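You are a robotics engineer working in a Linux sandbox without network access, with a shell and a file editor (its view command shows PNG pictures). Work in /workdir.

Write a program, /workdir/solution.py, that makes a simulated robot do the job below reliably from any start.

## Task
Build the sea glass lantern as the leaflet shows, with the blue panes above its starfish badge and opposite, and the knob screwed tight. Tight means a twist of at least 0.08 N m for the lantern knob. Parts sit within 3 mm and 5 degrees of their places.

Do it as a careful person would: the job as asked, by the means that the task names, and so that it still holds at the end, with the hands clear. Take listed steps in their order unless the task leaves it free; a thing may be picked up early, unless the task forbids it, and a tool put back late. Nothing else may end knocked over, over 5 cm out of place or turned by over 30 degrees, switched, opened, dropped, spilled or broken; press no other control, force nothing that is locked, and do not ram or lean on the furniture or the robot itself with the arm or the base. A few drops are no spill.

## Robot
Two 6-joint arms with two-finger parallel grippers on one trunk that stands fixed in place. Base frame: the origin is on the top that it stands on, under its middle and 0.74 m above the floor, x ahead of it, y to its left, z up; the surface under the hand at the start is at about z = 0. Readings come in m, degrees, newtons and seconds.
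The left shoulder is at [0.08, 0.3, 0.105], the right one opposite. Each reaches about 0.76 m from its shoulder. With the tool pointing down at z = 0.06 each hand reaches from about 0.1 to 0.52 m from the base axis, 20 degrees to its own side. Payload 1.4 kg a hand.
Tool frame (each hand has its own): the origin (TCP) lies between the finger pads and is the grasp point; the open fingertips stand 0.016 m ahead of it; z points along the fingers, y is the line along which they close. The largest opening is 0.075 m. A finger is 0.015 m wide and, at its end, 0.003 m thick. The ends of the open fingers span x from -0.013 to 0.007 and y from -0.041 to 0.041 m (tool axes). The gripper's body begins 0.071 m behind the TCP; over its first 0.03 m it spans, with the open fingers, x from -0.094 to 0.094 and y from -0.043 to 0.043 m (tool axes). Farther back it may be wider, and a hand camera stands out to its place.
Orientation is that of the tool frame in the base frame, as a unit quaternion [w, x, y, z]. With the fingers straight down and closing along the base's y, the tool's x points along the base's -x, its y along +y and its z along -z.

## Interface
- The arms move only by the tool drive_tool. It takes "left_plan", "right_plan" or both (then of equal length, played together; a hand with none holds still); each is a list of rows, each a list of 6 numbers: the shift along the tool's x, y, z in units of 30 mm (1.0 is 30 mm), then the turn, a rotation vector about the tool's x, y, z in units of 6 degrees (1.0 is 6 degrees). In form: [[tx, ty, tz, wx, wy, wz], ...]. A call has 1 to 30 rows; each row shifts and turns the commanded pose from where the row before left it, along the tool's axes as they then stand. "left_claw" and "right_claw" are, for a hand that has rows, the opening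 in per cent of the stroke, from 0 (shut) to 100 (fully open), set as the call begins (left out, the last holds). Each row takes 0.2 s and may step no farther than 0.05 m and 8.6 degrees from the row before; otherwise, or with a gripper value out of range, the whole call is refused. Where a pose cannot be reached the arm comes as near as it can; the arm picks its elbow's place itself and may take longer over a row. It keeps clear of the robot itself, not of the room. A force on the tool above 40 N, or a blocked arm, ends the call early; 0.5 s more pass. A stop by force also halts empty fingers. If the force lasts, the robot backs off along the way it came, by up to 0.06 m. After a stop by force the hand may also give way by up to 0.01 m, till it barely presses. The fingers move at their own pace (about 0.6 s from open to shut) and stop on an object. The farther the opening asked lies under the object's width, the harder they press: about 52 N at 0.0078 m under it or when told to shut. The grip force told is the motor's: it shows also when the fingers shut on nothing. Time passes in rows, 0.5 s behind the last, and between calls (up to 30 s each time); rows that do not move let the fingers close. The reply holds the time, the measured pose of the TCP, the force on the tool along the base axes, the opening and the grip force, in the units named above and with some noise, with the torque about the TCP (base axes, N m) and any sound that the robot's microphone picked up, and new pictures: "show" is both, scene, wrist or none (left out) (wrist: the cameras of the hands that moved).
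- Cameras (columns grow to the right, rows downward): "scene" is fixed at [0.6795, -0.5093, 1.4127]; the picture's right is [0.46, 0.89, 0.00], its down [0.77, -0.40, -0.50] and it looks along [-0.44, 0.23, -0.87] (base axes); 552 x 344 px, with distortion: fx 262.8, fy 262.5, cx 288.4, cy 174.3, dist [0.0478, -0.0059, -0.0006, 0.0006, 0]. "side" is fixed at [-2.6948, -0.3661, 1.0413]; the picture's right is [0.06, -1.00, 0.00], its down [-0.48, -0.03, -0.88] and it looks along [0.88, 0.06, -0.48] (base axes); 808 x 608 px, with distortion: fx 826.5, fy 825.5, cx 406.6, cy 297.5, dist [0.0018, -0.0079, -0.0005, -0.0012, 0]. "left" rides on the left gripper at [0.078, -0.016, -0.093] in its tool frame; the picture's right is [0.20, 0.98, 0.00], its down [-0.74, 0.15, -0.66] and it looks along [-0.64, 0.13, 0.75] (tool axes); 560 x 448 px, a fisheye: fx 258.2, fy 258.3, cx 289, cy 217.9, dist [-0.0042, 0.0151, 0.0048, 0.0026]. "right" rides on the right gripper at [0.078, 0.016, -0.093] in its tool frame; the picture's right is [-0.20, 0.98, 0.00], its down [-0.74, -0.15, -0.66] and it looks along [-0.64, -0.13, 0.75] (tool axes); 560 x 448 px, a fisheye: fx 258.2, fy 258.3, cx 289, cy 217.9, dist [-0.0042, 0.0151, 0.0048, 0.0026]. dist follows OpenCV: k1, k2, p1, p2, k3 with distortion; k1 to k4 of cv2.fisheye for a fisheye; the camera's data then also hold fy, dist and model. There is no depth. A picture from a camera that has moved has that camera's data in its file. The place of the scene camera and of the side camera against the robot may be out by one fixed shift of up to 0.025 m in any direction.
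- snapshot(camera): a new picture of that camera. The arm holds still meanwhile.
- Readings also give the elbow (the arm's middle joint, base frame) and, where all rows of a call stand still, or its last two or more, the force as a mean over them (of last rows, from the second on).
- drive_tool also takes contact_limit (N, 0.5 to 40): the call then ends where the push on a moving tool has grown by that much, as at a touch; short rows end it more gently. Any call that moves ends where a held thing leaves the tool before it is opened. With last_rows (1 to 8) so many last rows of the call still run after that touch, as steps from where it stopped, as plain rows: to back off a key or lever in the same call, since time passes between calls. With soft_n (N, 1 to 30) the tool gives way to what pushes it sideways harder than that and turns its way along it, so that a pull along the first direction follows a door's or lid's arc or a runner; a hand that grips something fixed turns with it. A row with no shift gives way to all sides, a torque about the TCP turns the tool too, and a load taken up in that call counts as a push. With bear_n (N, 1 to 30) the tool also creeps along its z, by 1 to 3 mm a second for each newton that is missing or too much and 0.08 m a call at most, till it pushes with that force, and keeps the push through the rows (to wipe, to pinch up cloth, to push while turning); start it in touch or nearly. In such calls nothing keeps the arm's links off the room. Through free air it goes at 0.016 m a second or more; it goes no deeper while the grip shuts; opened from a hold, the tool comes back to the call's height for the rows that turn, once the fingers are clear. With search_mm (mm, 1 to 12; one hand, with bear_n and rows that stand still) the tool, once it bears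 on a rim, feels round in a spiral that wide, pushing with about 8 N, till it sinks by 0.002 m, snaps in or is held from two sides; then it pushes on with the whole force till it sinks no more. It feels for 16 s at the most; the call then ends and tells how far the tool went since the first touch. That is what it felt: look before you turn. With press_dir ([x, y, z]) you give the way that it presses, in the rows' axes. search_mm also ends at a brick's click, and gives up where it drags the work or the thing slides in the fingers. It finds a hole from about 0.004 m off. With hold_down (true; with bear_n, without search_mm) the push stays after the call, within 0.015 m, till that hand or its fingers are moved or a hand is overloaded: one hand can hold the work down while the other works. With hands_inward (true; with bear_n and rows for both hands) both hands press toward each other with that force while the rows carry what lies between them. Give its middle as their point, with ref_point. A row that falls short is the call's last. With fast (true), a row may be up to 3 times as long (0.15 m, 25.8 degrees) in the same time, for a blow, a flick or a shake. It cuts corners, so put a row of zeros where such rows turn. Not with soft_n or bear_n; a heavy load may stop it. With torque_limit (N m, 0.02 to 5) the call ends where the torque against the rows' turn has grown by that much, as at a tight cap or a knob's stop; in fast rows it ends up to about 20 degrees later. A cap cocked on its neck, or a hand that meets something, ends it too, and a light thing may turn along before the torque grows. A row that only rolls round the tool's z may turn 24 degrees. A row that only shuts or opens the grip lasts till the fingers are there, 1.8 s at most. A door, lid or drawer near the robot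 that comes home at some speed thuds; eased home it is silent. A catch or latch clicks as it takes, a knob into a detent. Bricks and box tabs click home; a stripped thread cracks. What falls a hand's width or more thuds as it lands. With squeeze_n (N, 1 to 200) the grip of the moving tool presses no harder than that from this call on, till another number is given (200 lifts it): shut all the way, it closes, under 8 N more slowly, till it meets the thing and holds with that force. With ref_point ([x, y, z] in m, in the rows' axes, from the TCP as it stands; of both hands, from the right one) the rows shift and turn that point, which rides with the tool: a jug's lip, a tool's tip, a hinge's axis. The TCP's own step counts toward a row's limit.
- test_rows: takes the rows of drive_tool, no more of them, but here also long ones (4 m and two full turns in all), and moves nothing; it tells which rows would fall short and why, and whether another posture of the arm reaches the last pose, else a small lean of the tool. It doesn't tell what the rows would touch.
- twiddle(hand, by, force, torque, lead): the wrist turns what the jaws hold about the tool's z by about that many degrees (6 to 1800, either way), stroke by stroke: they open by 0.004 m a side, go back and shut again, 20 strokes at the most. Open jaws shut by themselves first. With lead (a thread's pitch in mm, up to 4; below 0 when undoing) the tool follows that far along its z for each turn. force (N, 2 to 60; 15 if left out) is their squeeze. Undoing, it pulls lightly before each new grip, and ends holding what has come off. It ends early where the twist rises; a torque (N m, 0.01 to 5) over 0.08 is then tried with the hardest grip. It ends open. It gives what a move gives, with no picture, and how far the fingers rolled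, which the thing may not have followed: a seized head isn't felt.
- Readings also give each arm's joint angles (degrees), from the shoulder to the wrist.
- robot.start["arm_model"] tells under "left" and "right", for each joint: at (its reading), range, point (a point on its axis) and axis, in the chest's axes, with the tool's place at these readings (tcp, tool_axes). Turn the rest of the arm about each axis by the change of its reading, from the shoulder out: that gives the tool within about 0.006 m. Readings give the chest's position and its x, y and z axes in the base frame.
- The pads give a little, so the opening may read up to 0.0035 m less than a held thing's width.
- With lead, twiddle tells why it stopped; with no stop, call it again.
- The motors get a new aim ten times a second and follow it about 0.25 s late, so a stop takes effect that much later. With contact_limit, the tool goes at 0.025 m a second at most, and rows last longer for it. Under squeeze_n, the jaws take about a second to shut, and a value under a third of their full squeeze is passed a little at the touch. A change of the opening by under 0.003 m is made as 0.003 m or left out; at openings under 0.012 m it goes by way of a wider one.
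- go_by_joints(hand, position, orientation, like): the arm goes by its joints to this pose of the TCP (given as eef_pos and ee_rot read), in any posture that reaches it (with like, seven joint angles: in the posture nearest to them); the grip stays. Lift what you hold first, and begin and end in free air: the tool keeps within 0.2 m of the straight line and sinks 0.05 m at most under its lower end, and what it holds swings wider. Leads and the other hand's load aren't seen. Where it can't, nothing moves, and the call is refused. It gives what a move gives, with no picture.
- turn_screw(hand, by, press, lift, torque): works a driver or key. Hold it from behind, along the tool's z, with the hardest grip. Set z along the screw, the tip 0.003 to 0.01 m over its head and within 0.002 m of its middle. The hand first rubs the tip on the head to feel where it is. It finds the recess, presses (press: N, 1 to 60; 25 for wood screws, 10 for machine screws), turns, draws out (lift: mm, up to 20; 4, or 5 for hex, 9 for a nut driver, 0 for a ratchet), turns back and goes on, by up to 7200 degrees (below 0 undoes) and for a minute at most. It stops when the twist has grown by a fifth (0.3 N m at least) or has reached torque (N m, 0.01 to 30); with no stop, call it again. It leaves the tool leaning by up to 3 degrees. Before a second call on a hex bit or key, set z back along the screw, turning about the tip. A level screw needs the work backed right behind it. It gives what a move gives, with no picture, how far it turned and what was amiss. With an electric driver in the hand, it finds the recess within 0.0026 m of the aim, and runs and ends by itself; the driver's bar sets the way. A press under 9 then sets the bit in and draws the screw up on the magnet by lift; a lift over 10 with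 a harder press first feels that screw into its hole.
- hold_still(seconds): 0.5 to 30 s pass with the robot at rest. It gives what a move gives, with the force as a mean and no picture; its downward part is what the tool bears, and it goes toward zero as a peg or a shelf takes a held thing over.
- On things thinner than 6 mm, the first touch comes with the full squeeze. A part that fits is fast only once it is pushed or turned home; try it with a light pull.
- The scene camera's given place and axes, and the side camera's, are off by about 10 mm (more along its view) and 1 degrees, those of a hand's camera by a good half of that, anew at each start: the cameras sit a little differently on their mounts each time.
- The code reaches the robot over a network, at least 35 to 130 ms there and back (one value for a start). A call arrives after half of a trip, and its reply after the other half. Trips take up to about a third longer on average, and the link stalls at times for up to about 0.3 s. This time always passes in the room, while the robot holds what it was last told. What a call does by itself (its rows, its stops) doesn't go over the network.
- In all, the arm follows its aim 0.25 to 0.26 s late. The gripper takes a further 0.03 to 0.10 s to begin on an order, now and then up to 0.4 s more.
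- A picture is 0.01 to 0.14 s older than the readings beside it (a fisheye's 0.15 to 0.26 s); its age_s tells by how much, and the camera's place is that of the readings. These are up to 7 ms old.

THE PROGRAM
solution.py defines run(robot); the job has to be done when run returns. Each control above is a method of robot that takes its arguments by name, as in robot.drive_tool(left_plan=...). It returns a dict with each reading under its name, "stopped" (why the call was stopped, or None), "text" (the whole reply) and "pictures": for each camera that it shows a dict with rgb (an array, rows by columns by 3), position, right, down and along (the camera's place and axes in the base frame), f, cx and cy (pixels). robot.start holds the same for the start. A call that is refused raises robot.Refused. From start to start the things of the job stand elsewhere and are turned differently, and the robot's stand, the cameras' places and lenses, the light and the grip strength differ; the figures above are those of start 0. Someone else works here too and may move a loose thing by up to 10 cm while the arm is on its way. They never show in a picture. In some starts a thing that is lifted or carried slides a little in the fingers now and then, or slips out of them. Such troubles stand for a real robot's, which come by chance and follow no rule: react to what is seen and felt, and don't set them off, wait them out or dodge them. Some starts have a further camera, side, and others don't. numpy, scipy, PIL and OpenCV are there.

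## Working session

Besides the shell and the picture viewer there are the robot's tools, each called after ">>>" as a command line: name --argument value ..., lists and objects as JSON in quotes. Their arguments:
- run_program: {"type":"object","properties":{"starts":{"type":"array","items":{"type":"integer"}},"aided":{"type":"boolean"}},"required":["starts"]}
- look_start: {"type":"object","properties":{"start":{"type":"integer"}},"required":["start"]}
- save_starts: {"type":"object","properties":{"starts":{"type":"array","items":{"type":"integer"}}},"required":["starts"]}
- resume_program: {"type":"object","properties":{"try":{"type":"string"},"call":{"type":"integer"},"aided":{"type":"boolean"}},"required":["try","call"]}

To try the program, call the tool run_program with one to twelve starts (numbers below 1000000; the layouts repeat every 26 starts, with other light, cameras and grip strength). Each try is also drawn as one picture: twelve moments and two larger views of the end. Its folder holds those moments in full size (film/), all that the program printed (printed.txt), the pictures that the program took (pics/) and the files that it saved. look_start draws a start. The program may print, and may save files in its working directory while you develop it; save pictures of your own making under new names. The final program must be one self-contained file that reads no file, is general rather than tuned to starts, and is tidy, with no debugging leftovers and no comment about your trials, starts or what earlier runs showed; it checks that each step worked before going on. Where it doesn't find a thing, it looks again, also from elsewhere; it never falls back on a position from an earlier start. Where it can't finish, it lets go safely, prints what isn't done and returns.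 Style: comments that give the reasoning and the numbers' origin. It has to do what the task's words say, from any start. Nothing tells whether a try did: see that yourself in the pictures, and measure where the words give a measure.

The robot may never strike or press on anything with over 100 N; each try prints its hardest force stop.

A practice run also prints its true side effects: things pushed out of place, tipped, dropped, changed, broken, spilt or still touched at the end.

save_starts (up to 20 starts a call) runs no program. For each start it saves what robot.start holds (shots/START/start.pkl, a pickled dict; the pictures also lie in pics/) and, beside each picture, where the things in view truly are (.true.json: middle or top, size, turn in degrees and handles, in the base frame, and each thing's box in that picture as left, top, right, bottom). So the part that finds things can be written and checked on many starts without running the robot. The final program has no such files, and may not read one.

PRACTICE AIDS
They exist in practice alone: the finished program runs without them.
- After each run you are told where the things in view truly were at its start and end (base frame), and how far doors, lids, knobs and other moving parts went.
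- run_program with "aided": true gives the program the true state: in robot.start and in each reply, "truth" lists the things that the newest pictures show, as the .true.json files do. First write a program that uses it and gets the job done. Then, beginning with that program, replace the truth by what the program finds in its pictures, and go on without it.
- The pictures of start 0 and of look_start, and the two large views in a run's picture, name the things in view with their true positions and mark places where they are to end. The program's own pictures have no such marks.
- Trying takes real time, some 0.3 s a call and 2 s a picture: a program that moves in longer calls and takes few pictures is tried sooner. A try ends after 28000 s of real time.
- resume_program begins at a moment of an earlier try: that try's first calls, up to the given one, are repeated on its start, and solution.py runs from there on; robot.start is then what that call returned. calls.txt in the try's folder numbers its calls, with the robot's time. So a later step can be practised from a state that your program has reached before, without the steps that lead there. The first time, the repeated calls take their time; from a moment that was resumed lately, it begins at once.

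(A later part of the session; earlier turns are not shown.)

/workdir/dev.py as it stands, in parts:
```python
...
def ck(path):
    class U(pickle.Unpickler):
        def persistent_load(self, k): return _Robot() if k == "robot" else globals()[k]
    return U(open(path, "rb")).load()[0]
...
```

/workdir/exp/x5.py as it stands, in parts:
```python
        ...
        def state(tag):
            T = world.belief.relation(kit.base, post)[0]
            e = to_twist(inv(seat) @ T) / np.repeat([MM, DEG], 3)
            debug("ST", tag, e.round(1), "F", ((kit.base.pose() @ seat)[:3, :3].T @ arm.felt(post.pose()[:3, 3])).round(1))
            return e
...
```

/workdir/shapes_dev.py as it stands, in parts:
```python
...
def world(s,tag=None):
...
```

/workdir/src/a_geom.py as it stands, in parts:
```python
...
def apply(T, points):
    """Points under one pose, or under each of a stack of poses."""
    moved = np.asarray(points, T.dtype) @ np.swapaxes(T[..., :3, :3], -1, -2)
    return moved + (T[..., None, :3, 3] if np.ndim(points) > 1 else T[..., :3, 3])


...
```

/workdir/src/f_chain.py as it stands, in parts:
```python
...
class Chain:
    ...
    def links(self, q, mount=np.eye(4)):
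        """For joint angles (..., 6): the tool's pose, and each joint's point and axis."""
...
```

```bash
cd /workdir/runs/021_start29; grep -v "^  seed" log.txt | cut -c1-170 | sed -n '20,200p'
```

```text
blueness [0.01 0.98 0.01 0.99]
===== candle holder
  #14 t39 rows 0 sync=1 F [2. 0. 2.] w 8.3/0 dq [-0.   0.1 -0.4 -0.2 -0.3  0.5] 
  #15 t43 rows 16  F [3. 2. 1.] w 8.3/0 dq [-0.1 -0.1  0.1 -0.5  0.4 -0.5] 
   L7  base 0.89(2.2) leafl 1.00(2.4) roof 0.90(1.7) frame 0.98 board 0.47 pane 0.78(1.7) pane 0.74(1.7) pane 1.00(2.2) board 0.88 holde 0.98 candl 0.89(1.2)
  #16 t44 rows 0 sync=1 F [ 0. -1. -1.] w 8.3/0 dq [-0.1 -0.   0.1 -0.3  0.4 -0.5] 
  #17 t50 rows 30  F [-2. -3. -2.] w 8.3/0 dq [-0.3 -0.   0.1 -0.2  0.4  0.5] 
  #18 t51 rows 2  F [-2. -3. -2.] w 8.3/0 dq [-0.2 -0.1  0.1 -0.2  0.4  0.2] 
   L8  frame 0.95(2.8) board 0.50 pane 0.69(1.2) pane 0.33 pane 0.79(1.1) pane 0.81(1.2) holde 0.94 candl 0.79(1.3)
refind candle holder moved 1.9 tilt 0
choose candle holder cost 1.8 tilt -10 height 26 goal 1 [-0.   -0.    1.    0.4  -0.18  0.03]
  #19 t54 rows 0 sync=1 F [-3. -2. -2.] w 8.3/0 dq [-0.2 -0.   0.1 -0.2  0.4  0.2] 
  #20 t58 rows 22 right_c=96.0 F [-3. -3. -1.] w 72.0/0 dq [-0.2 -0.4  0.5 -0.6 -0.6 -0.7] 
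   L9  base 0.93(2.4) leafl 0.90 roof 0.93(2.0) frame 0.97 board 0.55 pane 0.42 pane 0.31 pane 1.00 pane 0.84 board 0.92 post 0.73 post 0.82 post 0.88 post 0.87 holde 0.9
  #21 t61 rows 8  F [2. 2. 0.] w 72.0/0 dq [ 0.  -0.2  0.2  0.  -0.4 -0.2] 
   L10  base 0.92 leafl 0.89(1.3) roof 0.96 frame 1.00(1.4) board 0.76 pane 0.61 pane 0.39 pane 1.00 pane 1.00 board 0.88 post 0.83 post 0.87 post 0.93 holde 0.96 candl 0
  #22 t63 rows 6  F [ 6. -5. 21.] w 71.6/0 dq [-0.4 -1.1 -0.6  3.6 -3.2 -1.4] 
grip miss [  9.77   1.72 -10.86]
  #23 t65 rows 9  F [-3. -3.  0.] w 72.0/0 dq [ 0.1 -0.2 -0.  -0.3  0.8  0.1] 
  #24 t68 rows 6 right_c=0 squeeze=25 F [-1. -1.  1.] w 49.0/22 dq [-0.  -0.1  0.  -0.3  0.4  0.2] 
  #25 t70 rows 6  F [ 0.  0. -3.] w 49.0/23 dq [-0.2  0.2  0.2 -0.6  0.  -0.1] 
   L11  base 0.92(1.1) roof 0.96 frame 0.96 board 0.76 pane 0.64 pane 0.60 pane 0.93 pane 1.00 board 0.90 post 0.93 post 0.87 holde 0.91 candl 0.81
in hand [ 3.55  0.03  7.04 -1.03 -4.57  0.8 ] opening 0.049
TROUBLE the candle holder cannot be put in as it is held
  #26 t71 rows 0 sync=1 F [ 0.  2. -3.] w 49.0/22 dq [-0.   0.2  0.2 -0.6  0.  -0.1] 
  #27 t76 rows 21  F [-1. -0.  1.] w 49.0/23 dq [-0.2 -0.2 -0.1  0.2 -0.2 -0.6] 
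   L12  base 0.88(1.2) board 0.82 holde 0.95
ST arrive [ 3.1 -2.1 20.7] [-1.1 -5.1  0.1] sd [2.4 2.5 0.5]
TRIAL [0. 0.]
  #28 t78 rows 7  F [-3.  0. -1.] w 49.0/23 dq [-0.1 -0.2  0.2 -0.5  0.5 -0.4] 
   L13  base 0.93 holde 0.93
ST hover [-0.1 -0.2  6.5] [-0.2 -1.5 -0. ] sd [2.4 2.5 0.5]
  #29 t80 rows 6  F [-3.  0. -0.] w 49.0/23 dq [ 0.  -0.2  0.2 -0.   0.1 -0.1] 
ST nudge 2 [0.7 0.2 1.9] [-0.1 -0.7  0.2] sd [2.4 2.5 0.5]
  #30 t82 rows 4  F [-1. -0. -0.] w 49.0/23 dq [ 0.   0.1 -0.1  0.1  0.  -0.1] 
ST nudge 2 [ 0.8 -0.1  2. ] [-0.1 -0.7  0.1] sd [2.4 2.5 0.5]
  #31 t83 rows 4  F [ 3. -0. -0.] w 49.0/23 dq [ 0.   0.2 -0.   0.1  0.1 -0.1] 
ST nudge 2 [-0.8  0.1  1.5] [-0.1 -0.5  0.2] sd [2.4 2.5 0.5]
  #32 t84 rows 4  F [ 2. -0. -2.] w 49.0/23 dq [-0.1  0.1  0.2 -0.   0.  -0. ] 
ST nudge 2 [ 0.2 -0.4  1.8] [-0.1 -0.8 -0. ] sd [2.4 2.5 0.5]
  #33 t86 rows 4  F [-2.  0.  3.] w 49.0/23 dq [-0.1 -0.3 -0.1 -0.3  0.1 -0.1] 
   L14  base 0.92 holde 0.93
ST down -1 [ 0.9 -0.3  0.4] [-0.  -0.2  0. ] sd [2.4 2.5 0.4]
  #34 t87 rows 2 right_c=96.0 F [0. 1. 4.] w 72.0/0 dq [-0.1 -0.3 -0.1 -0.1 -0.4 -0. ] 
  #35 t89 rows 7  F [ 1.  0. -2.] w 72.0/0 dq [-0.1 -0.1  0.6 -0.6 -0.  -0.1] 
   L15  base 0.85(1.3) board 0.69 board 0.79 holde 0.93(2.6) candl 0.94
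ST left [ 0.4 -0.7  0.4] [-0.5  0.1 -0.1] sd [2.4 2.5 0.7]
  #36 t90 rows 0 sync=1 F [-2.  0. -0.] w 72.0/0 dq [-0.1 -0.   0.3 -0.6 -0.1 -0. ] 
  #37 t94 rows 15  F [ 2. -0.  0.] w 72.0/0 dq [ 0.1  0.3 -0.   0.2 -0.3 -0.6] 
   L16  base 0.91(1.9) roof 0.93 board 0.80 post 0.91 post 0.94 holde 0.94 knob 0.65
  #38 t95 rows 0 sync=1 F [-1.  1. -1.] w 72.0/0 dq [ 0.1  0.2 -0.   0.2 -0.3 -0.6] 
  #39 t101 rows 29  F [ 2. -0.  0.] w 72.0/0 dq [ 0.1  0.3 -0.1 -0.4  0.4  0.6] 
   L17  base 0.89 leafl 0.90(1.6) roof 0.91 frame 1.00 board 0.72 pane 0.72 board 0.89 holde 0.96 candl 1.00 knob 0.66(2.3)
refind candle holder moved 2.5 tilt 1
  #40 t103 rows 0 sync=1 F [2. 0. 1.] w 72.0/0 dq [-0.   0.2 -0.1 -0.4  0.4  0.4] 
  #41 t107 rows 18  F [-2. -1. -1.] w 72.0/0 dq [-0.  -0.4  0.3 -0.4 -0.5 -0.7] 
   L18  base 0.95 leafl 0.97(1.5) roof 0.96(1.0) frame 1.00 board 0.74 board 0.96 post 0.89 post 0.68 post 0.52 holde 0.90 knob 0.80
  #42 t108 rows 0 sync=1 F [-1. -1. -1.] w 72.0/0 dq [-0.  -0.3  0.3 -0.4 -0.4 -0.7] 
  #43 t112 rows 16  F [4. 0. 2.] w 72.0/0 dq [-0.   0.2 -0.1 -0.3  0.6  0.4] 
   L19  base 0.91 leafl 0.83(1.8) roof 0.84 frame 1.00(1.8) board 0.74 pane 0.74 pane 0.85 pane 0.88 pane 0.85 board 0.99 post 0.87 candl 0.95
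refind base moved 0.2 tilt 0
choose candle holder cost 2.7 tilt -10 height 26 goal 1 [ 0.   -0.    1.    0.4  -0.18  0.03]
  #44 t114 rows 0 sync=1 F [4. 0. 2.] w 72.0/0 dq [-0.   0.2 -0.1 -0.3  0.6  0.4] 
  #45 t118 rows 16 right_c=96.0 F [-1.  1.  1.] w 72.0/0 dq [-0.1 -0.1  0.2  0.2 -0.6 -0.7] 
   L20  base 0.89(1.4) roof 1.00 board 0.69 board 0.79 post 0.98 holde 0.95 candl 1.00
  #46 t120 rows 5  F [-1.  0.  2.] w 72.0/0 dq [ 0.  -0.2 -0.1  0.4 -0.5 -0.4] 
   L21  base 0.92 board 0.81 board 0.77 post 1.00 holde 0.95
  #47 t122 rows 6  F [-0.  0.  2.] w 72.0/0 dq [ 0.  -0.5  0.4  0.2 -0.3 -0.3] 
grip miss [ 0.38 -0.32 -0.11]
  #48 t125 rows 6 right_c=0 squeeze=25 F [2. 0. 3.] w 49.0/22 dq [ 0.  -0.5  0.5 -0.  -0.3 -0.3] 
  #49 t126 rows 6  F [ 0. -0. -3.] w 49.0/22 dq [ 0.   0.4  0.1 -0.4 -0.3 -0.4] 
   L22  base 0.92(1.0) board 0.84 post 1.00 holde 0.90 candl 1.00
in hand [ 0.28  0.04  0.51 -0.03  0.09 -0.12] opening 0.049
  #50 t127 rows 0 sync=1 F [ 0.  1. -2.] w 49.0/22 dq [ 0.   0.4  0.1 -0.4 -0.3 -0.4] 
  #51 t132 rows 19  F [-1. -1.  1.] w 49.0/22 dq [-0.1 -0.5  0.3  0.  -0.7 -0.8] 
   L23  base 0.98(1.2) leafl 0.93(2.5) roof 0.91 frame 0.89 board 0.69 pane 0.72 pane 0.67 pane 0.90 board 0.97 holde 0.91 candl 0.76
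ST arrive [-1.1 -0.3 27. ] [ 3.3 -0.5  0. ] sd [0.2 0.2 0.3]
TRIAL [0. 0.]
  #52 t134 rows 7  F [-4. -3. -1.] w 49.0/22 dq [-0.1 -0.3  0.3  0.1 -0.6 -0.3] 
   L24  base 0.97 leafl 0.94(1.7) roof 0.89 frame 0.88 board 0.56 pane 0.62 pane 0.60 pane 0.93 board 0.99 holde 0.94 candl 0.77
ST hover [ 0.2  0.6 13.8] [ 1.3 -0.4 -0.2] sd [0.2 0.2 0.2]
  #53 t136 rows 6  F [-1. -1.  0.] w 49.0/22 dq [ 0.  -0.4  0.3 -0.1 -0.  -0.2] 
ST nudge 8 [-0.8  0.3  8.3] [ 0.4 -0.1  0. ] sd [0.2 0.2 0.3]
  #54 t137 rows 4  F [-0.  0.  1.] w 49.0/22 dq [ 0.1 -0.5  0.4 -0.2 -0.  -0.1] 
ST nudge 8 [ 0.2 -0.4  8.2] [ 0.3 -0.1 -0.2] sd [0.3 0.2 0.3]
  #55 t139 rows 6  F [-4. -2. -1.] w 49.0/22 dq [-0.1 -0.2  0.2 -0.1 -0.1 -0.1] 
ST nudge 4 [ 0.4 -0.2  2.9] [-0.5  0.2 -0.3] sd [0.3 0.3 0.4]
  #56 t141 rows 5  F [-2. -1.  0.] w 49.0/22 dq [-0.1 -0.2  0.1 -0.1 -0.  -0.2] 
ST nudge 0 [0.1 0.5 0.5] [-0.8  0.2 -0.2] sd [0.4 0.4 0.5]
  #57 t142 rows 4  F [4. 2. 4.] w 49.0/22 dq [-0.   0.2 -0.5  0.7 -0.1  0.5] 
   L25  base 0.95 leafl 0.85(2.2) roof 0.92 frame 0.91 board 0.55 pane 0.59 pane 0.62 pane 0.96 pane 1.00 board 0.96 holde 0.92 candl 0.71
ST down -1 [0.3 0.8 0.3] [-0.1 -0.  -0.1] sd [0.3 0.2 0.4]
  #58 t144 rows 2 right_c=96.0 F [4. 3. 1.] w 72.0/0 dq [-0.   0.2  0.1  0.1 -0.   0.5] 
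  #59 t146 rows 7  F [-1. -1. -2.] w 72.0/0 dq [-0.1 -0.2  0.4 -0.4  0.  -0.7] 
   L26  base 0.97(1.4) leafl 0.91(2.5) roof 0.91 frame 1.00 board 0.56 pane 0.50 pane 0.48 pane 0.85 board 1.00 holde 0.91 candl 0.78
ST left [0.2 0.5 0.3] [-0.6  0.   0. ] sd [0.3 0.3 0.5]
CHECKPOINT 1 call 59
===== candle
  #60 t146 rows 0 sync=1 F [-3. -2. -2.] w 72.0/0 dq [-0.1 -0.2  0.4 -0.4  0.  -0.7] 
  #61 t152 rows 22  F [2. 1. 1.] w 72.0/0 dq [-0.3  0.  -0.   0.3  0.3 -0.9] 
   L27  base 0.86 leafl 0.94(2.9) roof 1.00 frame 0.93 board 0.85 board 0.99 holde 0.91 candl 0.91(1.2) knob 0.78
  #62 t152 rows 0 sync=1 F [2. 0. 1.] w 72.0/0 dq [-0.1  0.   0.   0.3  0.3 -0.6] 
  #63 t157 rows 18  F [2. 1. 2.] w 72.0/0 dq [-0.2 -0.  -0.1  0.5  0.5  0.4] 
   L28  base 0.88(1.6) leafl 0.86 roof 0.96 frame 1.00 board 0.69 pane 0.76 pane 0.86 board 0.78 post 0.89 post 0.92 post 0.93 holde 0.89 candl 0.98(4.5) knob 0.82
refind candle moved 3.9 tilt 89
choose candle cost 5.5 tilt -50 height 43 goal 1 [ 0.01  0.01  1.    0.4  -0.18  0.04]
  #64 t158 rows 0 sync=1 F [ 2. -0.  1.] w 72.0/0 dq [ 0.1  0.  -0.1  0.5  0.5  0.4] 
  #65 t160 rows 8 right_c=85.3 F [1. 1. 2.] w 64.1/0 dq [ 14.2  25.3 -22.4  12.5  11.7   3.2] right hand out of reach, approached as far as the arm can: row 2 (row 2: the
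   L29  base 0.82(4.0) leafl 0.75 roof 0.91 frame 0.93(2.0) board 0.61 pane 0.75 pane 0.65 board 0.86 post 0.99 post 0.90 post 0.93 holde 0.94 candl 0.95(4.9) knob 0.60
  #66 t162 rows 13  F [0. 2. 2.] w 64.1/0 dq [ 11.3  28.3 -27.2  18.5   9.8  -1.7] right hand out of reach, approached as far as the arm can: row 10 (row 10: the arm woul
   L30  base 0.83(2.9) leafl 0.80(1.8) roof 0.91 frame 0.99(1.6) board 0.60 pane 0.77 pane 0.54 board 0.87 post 0.95 post 0.96 post 0.89 holde 0.90 candl 0.88(1.1)
  #67 t168 rows 25  F [2. 1. 2.] w 64.1/0 dq [  9.7  26.2 -28.4  23.8   8.3  -3.3] right hand out of reach, approached as far as the arm can: row 23 (row 23: the arm woul
grip miss [  0.02  -6.57 -58.94]
  #68 t169 rows 30  F [-2.  0. -1.] w 64.1/0 dq [ 11.2   1.7 -26.2  -0.1   0.1  -0.2] right hand out of reach, approached as far as the arm can: row 2 (row 2: the arm wou
  #69 t170 rows 1  F [-1.  0. -1.] w 64.1/0 dq [ 11.1   1.7 -26.2  -0.1   0.1  -0.2] 
  #70 t175 rows 6 right_c=0 squeeze=20 F [-0.  0. -0.] w 0.0/33 dq [ 10.8   1.6 -26.2  -0.1  -0.1  -0. ] 
TROUBLE the fingers did not close on the candle
  #71 t176 rows 2 right_c=85.3 F [-0.  1.  0.] w 64.1/0 dq [ 10.9   1.7 -26.2  -0.1  -0.1   0. ] 
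  #72 t181 rows 19  F [-1.  1. -2.] w 64.1/0 dq [ 10.2   1.8 -25.6  -0.7   2.   -1.4] 
  #73 t182 rows 0 sync=1 F [1. 0. 1.] w 64.1/0 dq [-0.1  0.1 -0.3 -0.   0.8 -0.7] 
  #74 t186 rows 18  F [-2. -1. -2.] w 64.1/0 dq [ 0.1 -0.1  0.2 -0.4 -0.4 -0.3] 
   L31  base 0.87 leafl 0.93(2.6) roof 1.00 frame 1.00 board 0.81 board 0.97 holde 0.90 candl 0.93(5.3) knob 0.78
  #75 t187 rows 0 sync=1 F [-2. -1. -1.] w 64.1/0 dq [ 0.1 -0.1  0.2 -0.4 -0.4 -0.3] 
  #76 t191 rows 18  F [2. 0. 2.] w 64.1/0 dq [ 0.   0.  -0.1  0.5  0.5  0.9] 
   L32  base 0.85(1.9) leafl 0.84 roof 0.98 frame 1.00 board 0.81 pane 0.75 pane 0.25 pane 0.78 board 0.84 post 0.83 post 0.92 post 0.96 holde 0.91 candl 0.95(4.0) knob 0
refind candle moved 5.5 tilt 91
  #77 t193 rows 0 sync=1 F [-0.  0.  1.] w 64.1/0 dq [-0.1  0.1 -0.1  0.5  0.3  0.4] 
  #78 t196 rows 12  F [-3. -1. -3.] w 64.1/0 dq [-0.  -0.1 -0.  -0.5 -0.4 -0.7] 
   L33  base 0.96 leafl 0.95(1.1) roof 0.87 frame 1.00(2.1) board 0.74 board 0.96 post 0.89 post 0.72 holde 0.92 knob 0.83
  #79 t197 rows 0 sync=1 F [2. 1. 1.] w 64.1/0 dq [ 0.  -0.1  0.1 -0.4 -0.4 -0.5] 
  #80 t201 rows 16  F [2. 0. 1.] w 64.1/0 dq [ 0.2  0.1 -0.  -0.3  0.6  0.7] 
   L34  base 0.92 leafl 0.88(1.6) roof 0.88 frame 0.99(1.5) board 0.73 pane 0.71 pane 0.86 pane 0.93 pane 0.90 board 1.00 post 0.88 holde 0.93 candl 0.98(1.2)
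refind base moved 0.2 tilt 0
choose candle cost 8.4 tilt -50 height 43 goal 1 [ 0.01  0.01  1.    0.4  -0.18  0.04]
  #81 t203 rows 0 sync=1 F [ 0.  1. -2.] w 64.1/0 dq [ 0.1  0.1 -0.  -0.2  0.6  0.5] 
  #82 t205 rows 11 right_c=85.3 F [ 1. -2.  3.] w 64.1/0 dq [ -3.1  16.7 -17.3   8.2  -2.2 -12.3] right hand out of reach, approached as far as the arm can: row 7 (row 7:
   L35  base 0.87(2.3) leafl 0.91(1.6) roof 0.90 frame 0.97(1.3) board 0.66 pane 0.77 pane 0.71 pane 0.97 board 0.92 post 0.95 post 0.93 post 0.94 holde 0.96 candl 0.88 k
  #83 t208 rows 13  F [ 1. -1.  2.] w 64.1/0 dq [ -5.5  16.5 -20.3  12.3  -3.9 -14.9] right hand out of reach, approached as far as the arm can: row 10 (row 10: the arm w
   L36  base 0.88(1.9) leafl 0.97(1.1) roof 0.90 frame 0.97 board 0.77 pane 0.84 pane 0.75 pane 1.00 board 0.95 post 0.95 post 0.94 post 0.95 holde 0.93 candl 0.95(2.9)
  #84 t214 rows 26  F [ 2. -1.  2.] w 64.1/0 dq [ -5.8  12.5 -19.9  15.5  -4.1 -14.5] 
grip miss [-25.85   6.92 -62.39]
  #85 t215 rows 30  F [-0. -0.  1.] w 64.1/0 dq [ -9.7   0.3 -22.9   2.1  -0.1  -2. ] right hand out of reach, approached as far as the arm can: row 2 (row 2: the arm wou
  #86 t216 rows 5  F [-1.  0.  0.] w 64.1/0 dq [-10.3  -1.2 -23.3   0.3   0.3  -0.3] right hand out of reach, approached as far as the arm can: row 1 (row 1: the arm woul
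  #87 t221 rows 6 right_c=0 squeeze=20 F [-0.  0. -0.] w 0.0/29 dq [-10.3  -1.1 -23.3   0.3   0.3  -0.3] 
TROUBLE the fingers did not close on the candle
  #88 t222 rows 2 right_c=85.3 F [0. 1. 0.] w 63.7/0 dq [-10.4  -1.4 -23.3   0.3   0.3  -0.3] 
  #89 t227 rows 19  F [-0.  2. -2.] w 63.7/0 dq [-11.4  -0.9 -20.9  -3.4  -5.4   4. ] 
  #90 t228 rows 0 sync=1 F [-0.  1.  1.] w 63.7/0 dq [-0.2 -0.  -0.2 -0.4 -0.9  0.7] 
  #91 t232 rows 19  F [-0. -1. -1.] w 63.7/0 dq [-0.1 -0.2  0.  -0.1 -0.4 -0.5] 
   L37  base 0.86(1.3) leafl 0.65 roof 1.00 frame 1.00 board 0.82 board 0.99 holde 0.90 candl 0.95(2.7) knob 0.80
  #92 t233 rows 0 sync=1 F [-2. -1. -2.] w 63.7/0 dq [-0.1 -0.1 -0.  -0.1 -0.4 -0.5] 
  #93 t238 rows 18  F [2. 1. 1.] w 63.7/0 dq [ 0.2  0.  -0.   0.6  0.5  0.7] 
   L38  base 0.88(1.3) leafl 0.81 roof 0.97 frame 0.99 board 0.71 pane 0.78 pane 0.87 board 0.81 post 0.88 post 0.90 post 0.94 holde 0.93 candl 0.96(3.6) knob 0.82
refind candle moved 1.8 tilt 91
  #94 t239 rows 0 sync=1 F [-1. -0.  0.] w 63.7/0 dq [ 0.1  0.1 -0.   0.5  0.4  0.5] 
  #95 t242 rows 12  F [-3. -1. -3.] w 63.7/0 dq [ 0.1 -0.2  0.3 -0.6 -0.4 -0.5] 
   L39  base 0.95 leafl 0.96(1.1) roof 0.90 frame 1.00(1.9) board 0.80 board 0.93 post 0.89 post 0.74 holde 0.87 knob 0.82
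  #96 t243 rows 0 sync=1 F [-3.  1. -2.] w 63.7/0 dq [ 0.1 -0.2  0.3 -0.6 -0.4 -0.5] 
  #97 t247 rows 16  F [4. 0. 2.] w 63.7/0 dq [ 0.   0.2 -0.  -0.7  0.6  0.8] 
   L40  base 0.92 leafl 0.87(1.4) roof 0.83 frame 1.00(1.6) board 0.76 pane 0.71 pane 0.91 pane 0.97 pane 0.91 board 1.00 post 0.92 holde 0.94 candl 0.97(1.2)
refind base moved 0.1 tilt 0
choose candle cost 8.9 tilt -50 height 43 goal 1 [ 0.01  0.01  1.    0.4  -0.18  0.04]
  #98 t249 rows 0 sync=1 F [5. 0. 2.] w 63.7/0 dq [ 0.   0.   0.2 -0.7  0.5  0.7] 
  #99 t251 rows 11 right_c=85.3 F [ 1. -2.  2.] w 63.7/0 dq [ -4.2  17.2 -17.7   8.6  -2.8 -13.3] right hand out of reach, approached as far as the arm can: row 7 (row 7:
   L41  base 0.90(2.2) leafl 0.92(1.5) roof 0.87 frame 0.96(1.0) board 0.71 pane 0.74 pane 0.67 pane 1.00 board 0.93 post 0.95 post 0.96 post 0.92 holde 0.93 candl 0.89 k
  #100 t254 rows 13  F [ 1. -2.  2.] w 63.7/0 dq [ -4.7  17.5 -20.9  12.   -3.5 -14.4] right hand out of reach, approached as far as the arm can: row 10 (row 10: the arm 
   L42  base 0.87(2.3) leafl 0.90 roof 0.93 frame 0.99 board 0.78 pane 0.81 pane 0.70 pane 1.00 board 0.94 post 0.97 post 0.91 post 0.95 holde 0.91 candl 0.82
  #101 t260 rows 26  F [1. 1. 1.] w 63.7/0 dq [ -5.8  15.4 -22.   15.4  -4.3 -15.4] right hand out of reach, approached as far as the arm can: row 24 (row 24: the arm wou
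grip miss [-29.17   6.34 -68.94]
  #102 t260 rows 30  F [-0.  0.  0.] w 63.7/0 dq [ -9.4   5.5 -25.8   3.4  -1.1  -3.3] right hand out of reach, approached as far as the arm can: row 2 (row 2: the arm wo
  #103 t261 rows 9  F [-0.  0. -0.] w 63.7/0 dq [-10.3   2.8 -26.9   0.3  -0.3  -0.1] right hand out of reach, approached as far as the arm can: row 1 (row 1: the arm wou
  #104 t267 rows 6 right_c=0 squeeze=20 F [-0. -0. -0.] w 0.0/44 dq [-10.5   3.1 -27.    0.3  -0.3  -0.2] 
TROUBLE the fingers did not close on the candle
  #105 t268 rows 2 right_c=85.3 F [-0.  0. -0.] w 63.4/0 dq [-10.8   3.1 -27.1   0.3  -0.3  -0.1] 
  #106 t273 rows 20  F [ 0.  1. -2.] w 63.4/0 dq [-11.5   2.6 -25.7  -2.   -6.3   4.8] 
  #107 t274 rows 0 sync=1 F [ 1. -1.  1.] w 63.4/0 dq [-0.3 -0.  -0.2 -0.  -1.1  0.7] 
  #108 t275 rows 0 sync=1 F [-2.  2. -3.] w 63.4/0 dq [-0.  -0.1  0.2  0.   0.4 -0.2] 
  #109 t276 rows 0 sync=1 F [-1.  2. -2.] w 63.4/0 dq [-0.  -0.1  0.2 -0.   0.4 -0.2] 
  #110 t278 rows 7  F [-1. -1. -2.] w 63.4/0 dq [ 0.2 -0.3  0.3 -0.6 -0.2 -0.4] 
   L43  base 0.86(1.3) leafl 0.79 roof 0.98 frame 1.00 board 0.79 pane 0.77 pane 0.87 board 0.85 post 0.88 post 0.93 post 0.96 holde 0.90 candl 0.96(3.7) knob 0.85
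refind candle moved 4.0 tilt 92
```

```bash
cd /workdir/runs/021_start29; grep -n "out of reach" log.txt | cut -c1-330 | head -12; ls | head -30; grep -n -i "reach" calls.txt | head -5; sed -n '64,66p' state.txt; sed -n '19,24p' state.txt
```

```text
206:  #65 t160 rows 8 right_c=85.3 F [1. 1. 2.] w 64.1/0 dq [ 14.2  25.3 -22.4  12.5  11.7   3.2] right hand out of reach, approached as far as the arm can: row 2 (row 2: the arm would meet the robot's body; short by 0.005 m and
208:  #66 t162 rows 13  F [0. 2. 2.] w 64.1/0 dq [ 11.3  28.3 -27.2  18.5   9.8  -1.7] right hand out of reach, approached as far as the arm can: row 10 (row 10: the arm would meet the robot's body; short by 0.011 m a
210:  #67 t168 rows 25  F [2. 1. 2.] w 64.1/0 dq [  9.7  26.2 -28.4  23.8   8.3  -3.3] right hand out of reach, approached as far as the arm can: row 23 (row 23: the arm would meet the robot's body; short by 0.004 m a
212:  #68 t169 rows 30  F [-2.  0. -1.] w 64.1/0 dq [ 11.2   1.7 -26.2  -0.1   0.1  -0.2] right hand out of reach, approached as far as the arm can: row 2 (row 2: the arm would meet the robot's body; short by 0.005 m and
249:  #82 t205 rows 11 right_c=85.3 F [ 1. -2.  3.] w 64.1/0 dq [ -3.1  16.7 -17.3   8.2  -2.2 -12.3] right hand out of reach, approached as far as the arm can: row 7 (row 7: the arm would meet the robot's body; short by 0.027 m and
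251:  #83 t208 rows 13  F [ 1. -1.  2.] w 64.1/0 dq [ -5.5  16.5 -20.3  12.3  -3.9 -14.9] right hand out of reach, approached as far as the arm can: row 10 (row 10: the arm would meet the robot's body; short by 0.01 m an
255:  #85 t215 rows 30  F [-0. -0.  1.] w 64.1/0 dq [ -9.7   0.3 -22.9   2.1  -0.1  -2. ] right hand out of reach, approached as far as the arm can: row 2 (row 2: the arm would meet the robot's body; short by 0.003 m and
256:  #86 t216 rows 5  F [-1.  0.  0.] w 64.1/0 dq [-10.3  -1.2 -23.3   0.3   0.3  -0.3] right hand out of reach, approached as far as the arm can: row 1 (row 1: the arm would meet the robot's body; short by 0.004 m and
291:  #99 t251 rows 11 right_c=85.3 F [ 1. -2.  2.] w 63.7/0 dq [ -4.2  17.2 -17.7   8.6  -2.8 -13.3] right hand out of reach, approached as far as the arm can: row 7 (row 7: the arm would meet the robot's body; short by 0.029 m and
293:  #100 t254 rows 13  F [ 1. -2.  2.] w 63.7/0 dq [ -4.7  17.5 -20.9  12.   -3.5 -14.4] right hand out of reach, approached as far as the arm can: row 10 (row 10: the arm would meet the robot's body; short by 0.01 m an
295:  #101 t260 rows 26  F [1. 1. 1.] w 63.7/0 dq [ -5.8  15.4 -22.   15.4  -4.3 -15.4] right hand out of reach, approached as far as the arm can: row 24 (row 24: the arm would meet the robot's body; short by 0.006 m a
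297:  #102 t260 rows 30  F [-0.  0.  0.] w 63.7/0 dq [ -9.4   5.5 -25.8   3.4  -1.1  -3.3] right hand out of reach, approached as far as the arm can: row 2 (row 2: the arm would meet the robot's body; short by 0.003 m and
L001.jpg
L001.pkl
L002.jpg
L002.pkl
L003.jpg
L003.pkl
L004.jpg
L004.pkl
L005.jpg
L005.pkl
L006.jpg
L006.pkl
L007.jpg
L007.pkl
L008.jpg
L008.pkl
L009.jpg
L009.pkl
L010.jpg
L010.pkl
L011.jpg
L011.pkl
L012.jpg
L012.pkl
L013.jpg
L013.pkl
L014.jpg
L014.pkl
L015.jpg
L015.pkl
64 158.5 35.325 -25.09 123.022 68.466 83.318 -22.04 35.233 -25.102 123.116 67.954 82.867 -22.431 1.6 -0.1 0.8 -0.06 0.05 -0.04
65 159.6 28.728 -37.578 133.738 63.479 78.661 -22.99 14.533 -62.872 156.145 50.992 66.96 -26.148 0.9 1.0 2.2 -0.08 0.0 -0.08
66 162.3 31.025 -33.391 135.392 58.037 78.382 -21.197 19.724 -61.721 162.592 39.502 68.576 -19.514 0.2 2.0 2.1 -0.08 0.03 0.0
19 53.5 55.728 3.264 101.634 79.54 74.918 -103.317 55.903 3.269 101.536 79.741 74.514 -103.559 -2.8 -2.3 -1.6 -0.06 -0.05 -0.05
20 58.5 52.376 22.577 82.371 84.724 86.794 17.798 52.562 23.008 81.854 85.282 87.352 18.46 -2.87 -2.87 -1.32 0.05 0.03 0.06
21 60.9 53.229 21.989 96.68 70.482 86.764 18.902 53.223 22.148 96.438 70.469 87.209 19.138 2.23 1.99 0.17 0.02 0.07 0.01
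22 62.9 53.285 21.573 100.385 68.936 83.929 17.755 53.685 22.624 100.936 65.365 87.099 19.156 5.53 -4.52 20.94 1.56 0.47 -0.34
23 65.3 52.346 26.189 98.772 68.495 84.701 17.983 52.253 26.346 98.787 68.764 83.949 17.856 -3.0 -2.7 0.5 -0.04 -0.05 0.02
24 68.3 52.239 26.206 98.813 68.504 84.334 18.037 52.253 26.346 98.787 68.764 83.949 17.856 -0.82 -0.68 1.08 -0.03 -0.12 -0.01
```

```bash
cd /workdir/runs/021_start29; python ../../mont.py 2>/dev/null; cat ../../mont.py; cat ../../crop.py | head -30; python -c "
import cv2,numpy as np
ims=[cv2.resize(cv2.imread('L%03d.jpg'%k),None,fx=.7,fy=.7,interpolation=cv2.INTER_AREA) for k in (9,10,11,28)]
cv2.imwrite('/workdir/v/a.png',np.vstack([np.hstack(ims[:2]),np.hstack(ims[2:])]))"
```

```text
import sys,cv2,numpy as np
def mont(files,out,cols=3,scale=1.0,labels=True):
    ims=[cv2.imread(f) if isinstance(f,str) else f for f in files]
    ims=[cv2.resize(i,None,fx=scale,fy=scale,interpolation=cv2.INTER_AREA if scale<1 else cv2.INTER_CUBIC) for i in ims]
    h=max(i.shape[0] for i in ims); w=max(i.shape[1] for i in ims)
    rows=(len(ims)+cols-1)//cols
    M=np.zeros((rows*h,cols*w,3),np.uint8)
    for k,i in enumerate(ims):
        y,x=k//cols*h,k%cols*w
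        M[y:y+i.shape[0],x:x+i.shape[1]]=i
        if labels and isinstance(files[k],str): cv2.putText(M,files[k][-28:],(x+3,y+14),0,0.45,(0,255,255),1)
    cv2.imwrite(out,M)
if __name__=='__main__':
    mont(sys.argv[4:],sys.argv[1],int(sys.argv[2]),float(sys.argv[3]))
"""crop.py out.png cols x0 y0 x1 y1 scale files... (pkl = raw picture of a look at 1x; jpg = overlay at 2x)"""
import sys,cv2,pickle,numpy as np
out,cols=sys.argv[1],int(sys.argv[2]); x0,y0,x1,y1=map(int,sys.argv[3:7]); s=float(sys.argv[7]); ims=[]
for f in sys.argv[8:]:
    if f.endswith("pkl"): im=pickle.load(open(f,"rb"))["data"]["rgb"][y0:y1,x0:x1,2::-1]
    elif f.endswith("jpg"): im=cv2.imread(f)[2*y0:2*y1,2*x0:2*x1]
    else: im=cv2.imread(f)[y0:y1,x0:x1]
    im=cv2.resize(np.ascontiguousarray(im),(int((x1-x0)*s),int((y1-y0)*s)),interpolation=cv2.INTER_CUBIC)
    cv2.putText(im,f[-18:],(4,14),0,0.45,(0,255,255)); ims.append(im)
while len(ims)%cols: ims.append(ims[0]*0)
cv2.imwrite(out,np.vstack([np.hstack(ims[i:i+cols]) for i in range(0,len(ims),cols)]))
```

View /workdir/v/a.png

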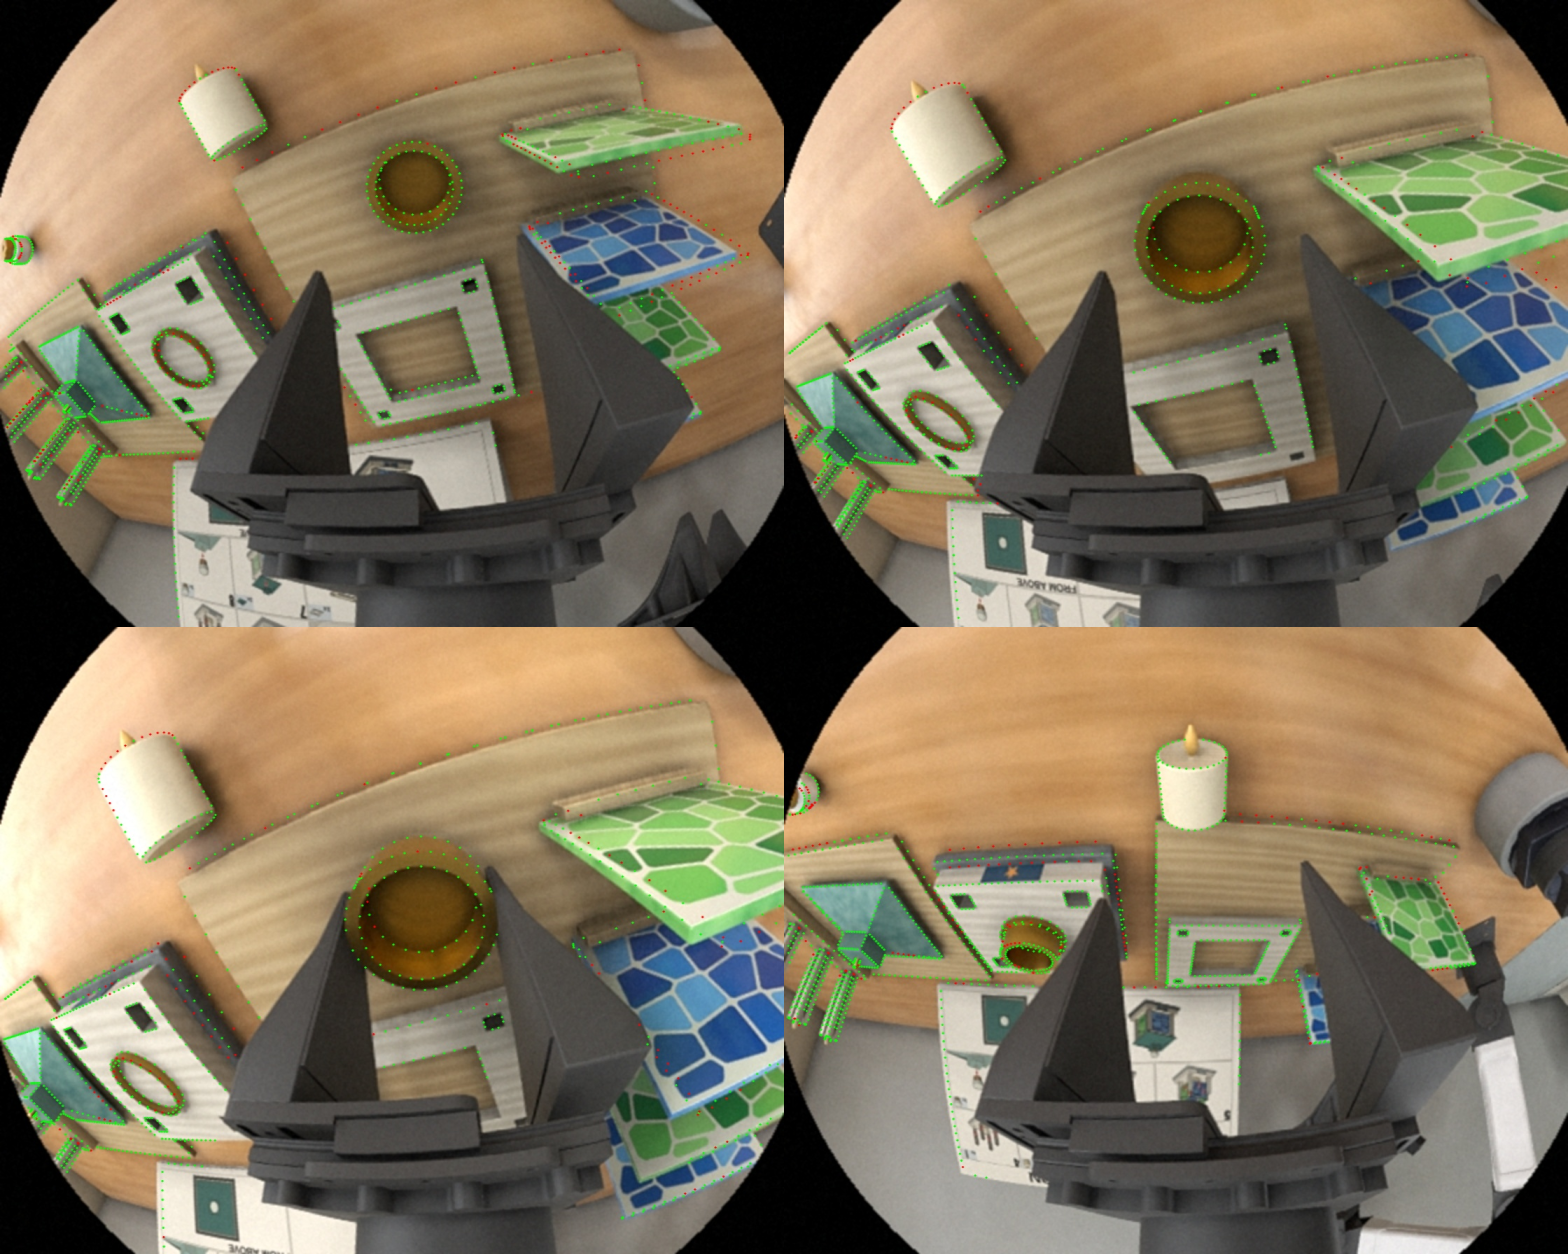

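```bash
cd /workdir; python -c "
import cv2,numpy as np
a=cv2.imread('start0/pics/000_scene.png');b=cv2.imread('start0/pics/000_side.png');print(a.shape,b.shape)
"; ls runs/021_start29/film | head -30; cat > t15.py <<'E'
from dev import *
job=ck('runs/021_start29/ck_1.pkl')
ch=job.world.chain
print(ch.points,ch.limits)
for q in ([28.728,-37.578,133.738,63.479,78.661,-22.99],[31.025,-33.391,135.392,58.037,78.382,-21.197]):
    T,p,a=ch.links(np.array(q)); print(T,p,apply(T,(0.086,0.018,-0.102)))
S=np.loadtxt('runs/021_start29/state.txt')
for k in (65,66,67,68,82,83,84,85,86,99,100,101):
    q=S[S[:,0]==k][0,2:8];T,p,a=ch.links(q);print(k,q,'tcp',T[:3,3],'z',T[:3,2],'cam',apply(T,(0.086,0.018,-0.102)),'elbow',p[2],'wrist',p[3])
E
python t15.py
```

```text
(344, 552, 3) (608, 808, 3)
00_0s.png
01_20s.png
02_65s.png
03_84s.png
04_107s.png
05_139s.png
06_168s.png
07_214s.png
08_254s.png
09_300s.png
10_372s.png
11_416s.png
[[ 0.06  -0.3    0.064]
 [ 0.08  -0.3    0.105]
 [ 0.191 -0.299  0.344]
 [ 0.442 -0.298  0.371]
 [ 0.482 -0.298  0.297]
 [ 0.443 -0.298  0.262]] [[-148.  173.]
 [ -88.  118.]
 [   2.  175.]
 [ -88.   88.]
 [   2.  178.]
 [-118.  118.]]
[[-0.549 -0.81   0.205  0.188]
 [-0.738  0.585  0.336 -0.212]
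 [-0.392  0.034 -0.919  0.108]
 [ 0.     0.     0.     1.   ]] [[ 0.06  -0.3    0.064]
 [ 0.078 -0.29   0.105]
 [-0.064 -0.368  0.314]
 [ 0.156 -0.248  0.348]
 [ 0.211 -0.217  0.292]
 [ 0.185 -0.223  0.246]] [ 0.105 -0.299  0.169]
[[-0.547 -0.817  0.183  0.197]
 [-0.742  0.574  0.345 -0.197]
 [-0.387  0.053 -0.921  0.093]
 [ 0.     0.     0.     1.   ]] [[ 0.06  -0.3    0.064]
 [ 0.077 -0.29   0.105]
 [-0.047 -0.365  0.325]
 [ 0.169 -0.235  0.333]
 [ 0.222 -0.203  0.277]
 [ 0.197 -0.21   0.231]] [ 0.116 -0.286  0.155]
65 [ 28.728 -37.578 133.738  63.479  78.661 -22.99 ] tcp [ 0.188 -0.212  0.108] z [ 0.205  0.336 -0.919] cam [ 0.105 -0.299  0.169] elbow [-0.064 -0.368  0.314] wrist [ 0.156 -0.248  0.348]
66 [ 31.025 -33.391 135.392  58.037  78.382 -21.197] tcp [ 0.197 -0.197  0.093] z [ 0.183  0.345 -0.921] cam [ 0.116 -0.286  0.155] elbow [-0.047 -0.365  0.325] wrist [ 0.169 -0.235  0.333]
67 [ 33.732 -29.895 137.281  53.295  80.005 -19.201] tcp [ 0.202 -0.188  0.077] z [ 0.175  0.325 -0.929] cam [ 0.123 -0.275  0.141] elbow [-0.033 -0.362  0.334] wrist [ 0.177 -0.222  0.318]
68 [ 33.621 -29.771 137.493  53.07   79.996 -19.21 ] tcp [ 0.202 -0.188  0.076] z [ 0.174  0.324 -0.93 ] cam [ 0.123 -0.276  0.14 ] elbow [-0.033 -0.362  0.334] wrist [ 0.177 -0.222  0.317]
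82 [ 10.161 -46.699 139.179  59.138  64.811 -38.292] tcp [ 0.207 -0.227  0.111] z [ 0.348  0.495 -0.796] cam [ 0.117 -0.323  0.14 ] elbow [-0.109 -0.33   0.286] wrist [ 0.134 -0.287  0.335]
83 [ 14.016 -43.511 140.287  54.076  66.865 -34.981] tcp [ 0.217 -0.217  0.103] z [ 0.34   0.49  -0.803] cam [ 0.128 -0.314  0.133] elbow [-0.097 -0.339  0.296] wrist [ 0.146 -0.279  0.327]
84 [ 20.429 -38.224 141.943  48.032  71.007 -31.149] tcp [ 0.226 -0.204  0.085] z [ 0.306  0.461 -0.833] cam [ 0.14  -0.3    0.122] elbow [-0.074 -0.35   0.312] wrist [ 0.162 -0.262  0.313]
85 [ 20.625 -38.217 142.276  47.982  71.492 -31.162] tcp [ 0.225 -0.205  0.082] z [ 0.304  0.454 -0.838] cam [ 0.139 -0.301  0.121] elbow [-0.074 -0.351  0.312] wrist [ 0.162 -0.262  0.311]
86 [ 20.612 -38.109 142.26   47.99   71.457 -31.166] tcp [ 0.225 -0.205  0.082] z [ 0.303  0.454 -0.838] cam [ 0.139 -0.301  0.121] elbow [-0.074 -0.35   0.313] wrist [ 0.162 -0.262  0.311]
99 [  9.502 -46.608 139.083  59.316  64.604 -38.784] tcp [ 0.207 -0.228  0.111] z [ 0.35   0.493 -0.796] cam [ 0.117 -0.324  0.141] elbow [-0.11  -0.328  0.286] wrist [ 0.134 -0.288  0.336]
100 [ 15.194 -42.906 139.973  53.574  67.598 -33.893] tcp [ 0.218 -0.215  0.103] z [ 0.338  0.487 -0.806] cam [ 0.13  -0.311  0.134] elbow [-0.094 -0.342  0.298] wrist [ 0.148 -0.276  0.328]
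101 [ 18.716 -40.445 142.288  47.454  69.596 -31.554] tcp [ 0.228 -0.205  0.091] z [ 0.342  0.484 -0.806] cam [ 0.14  -0.301  0.122] elbow [-0.083 -0.349  0.306] wrist [ 0.155 -0.268  0.314]
```

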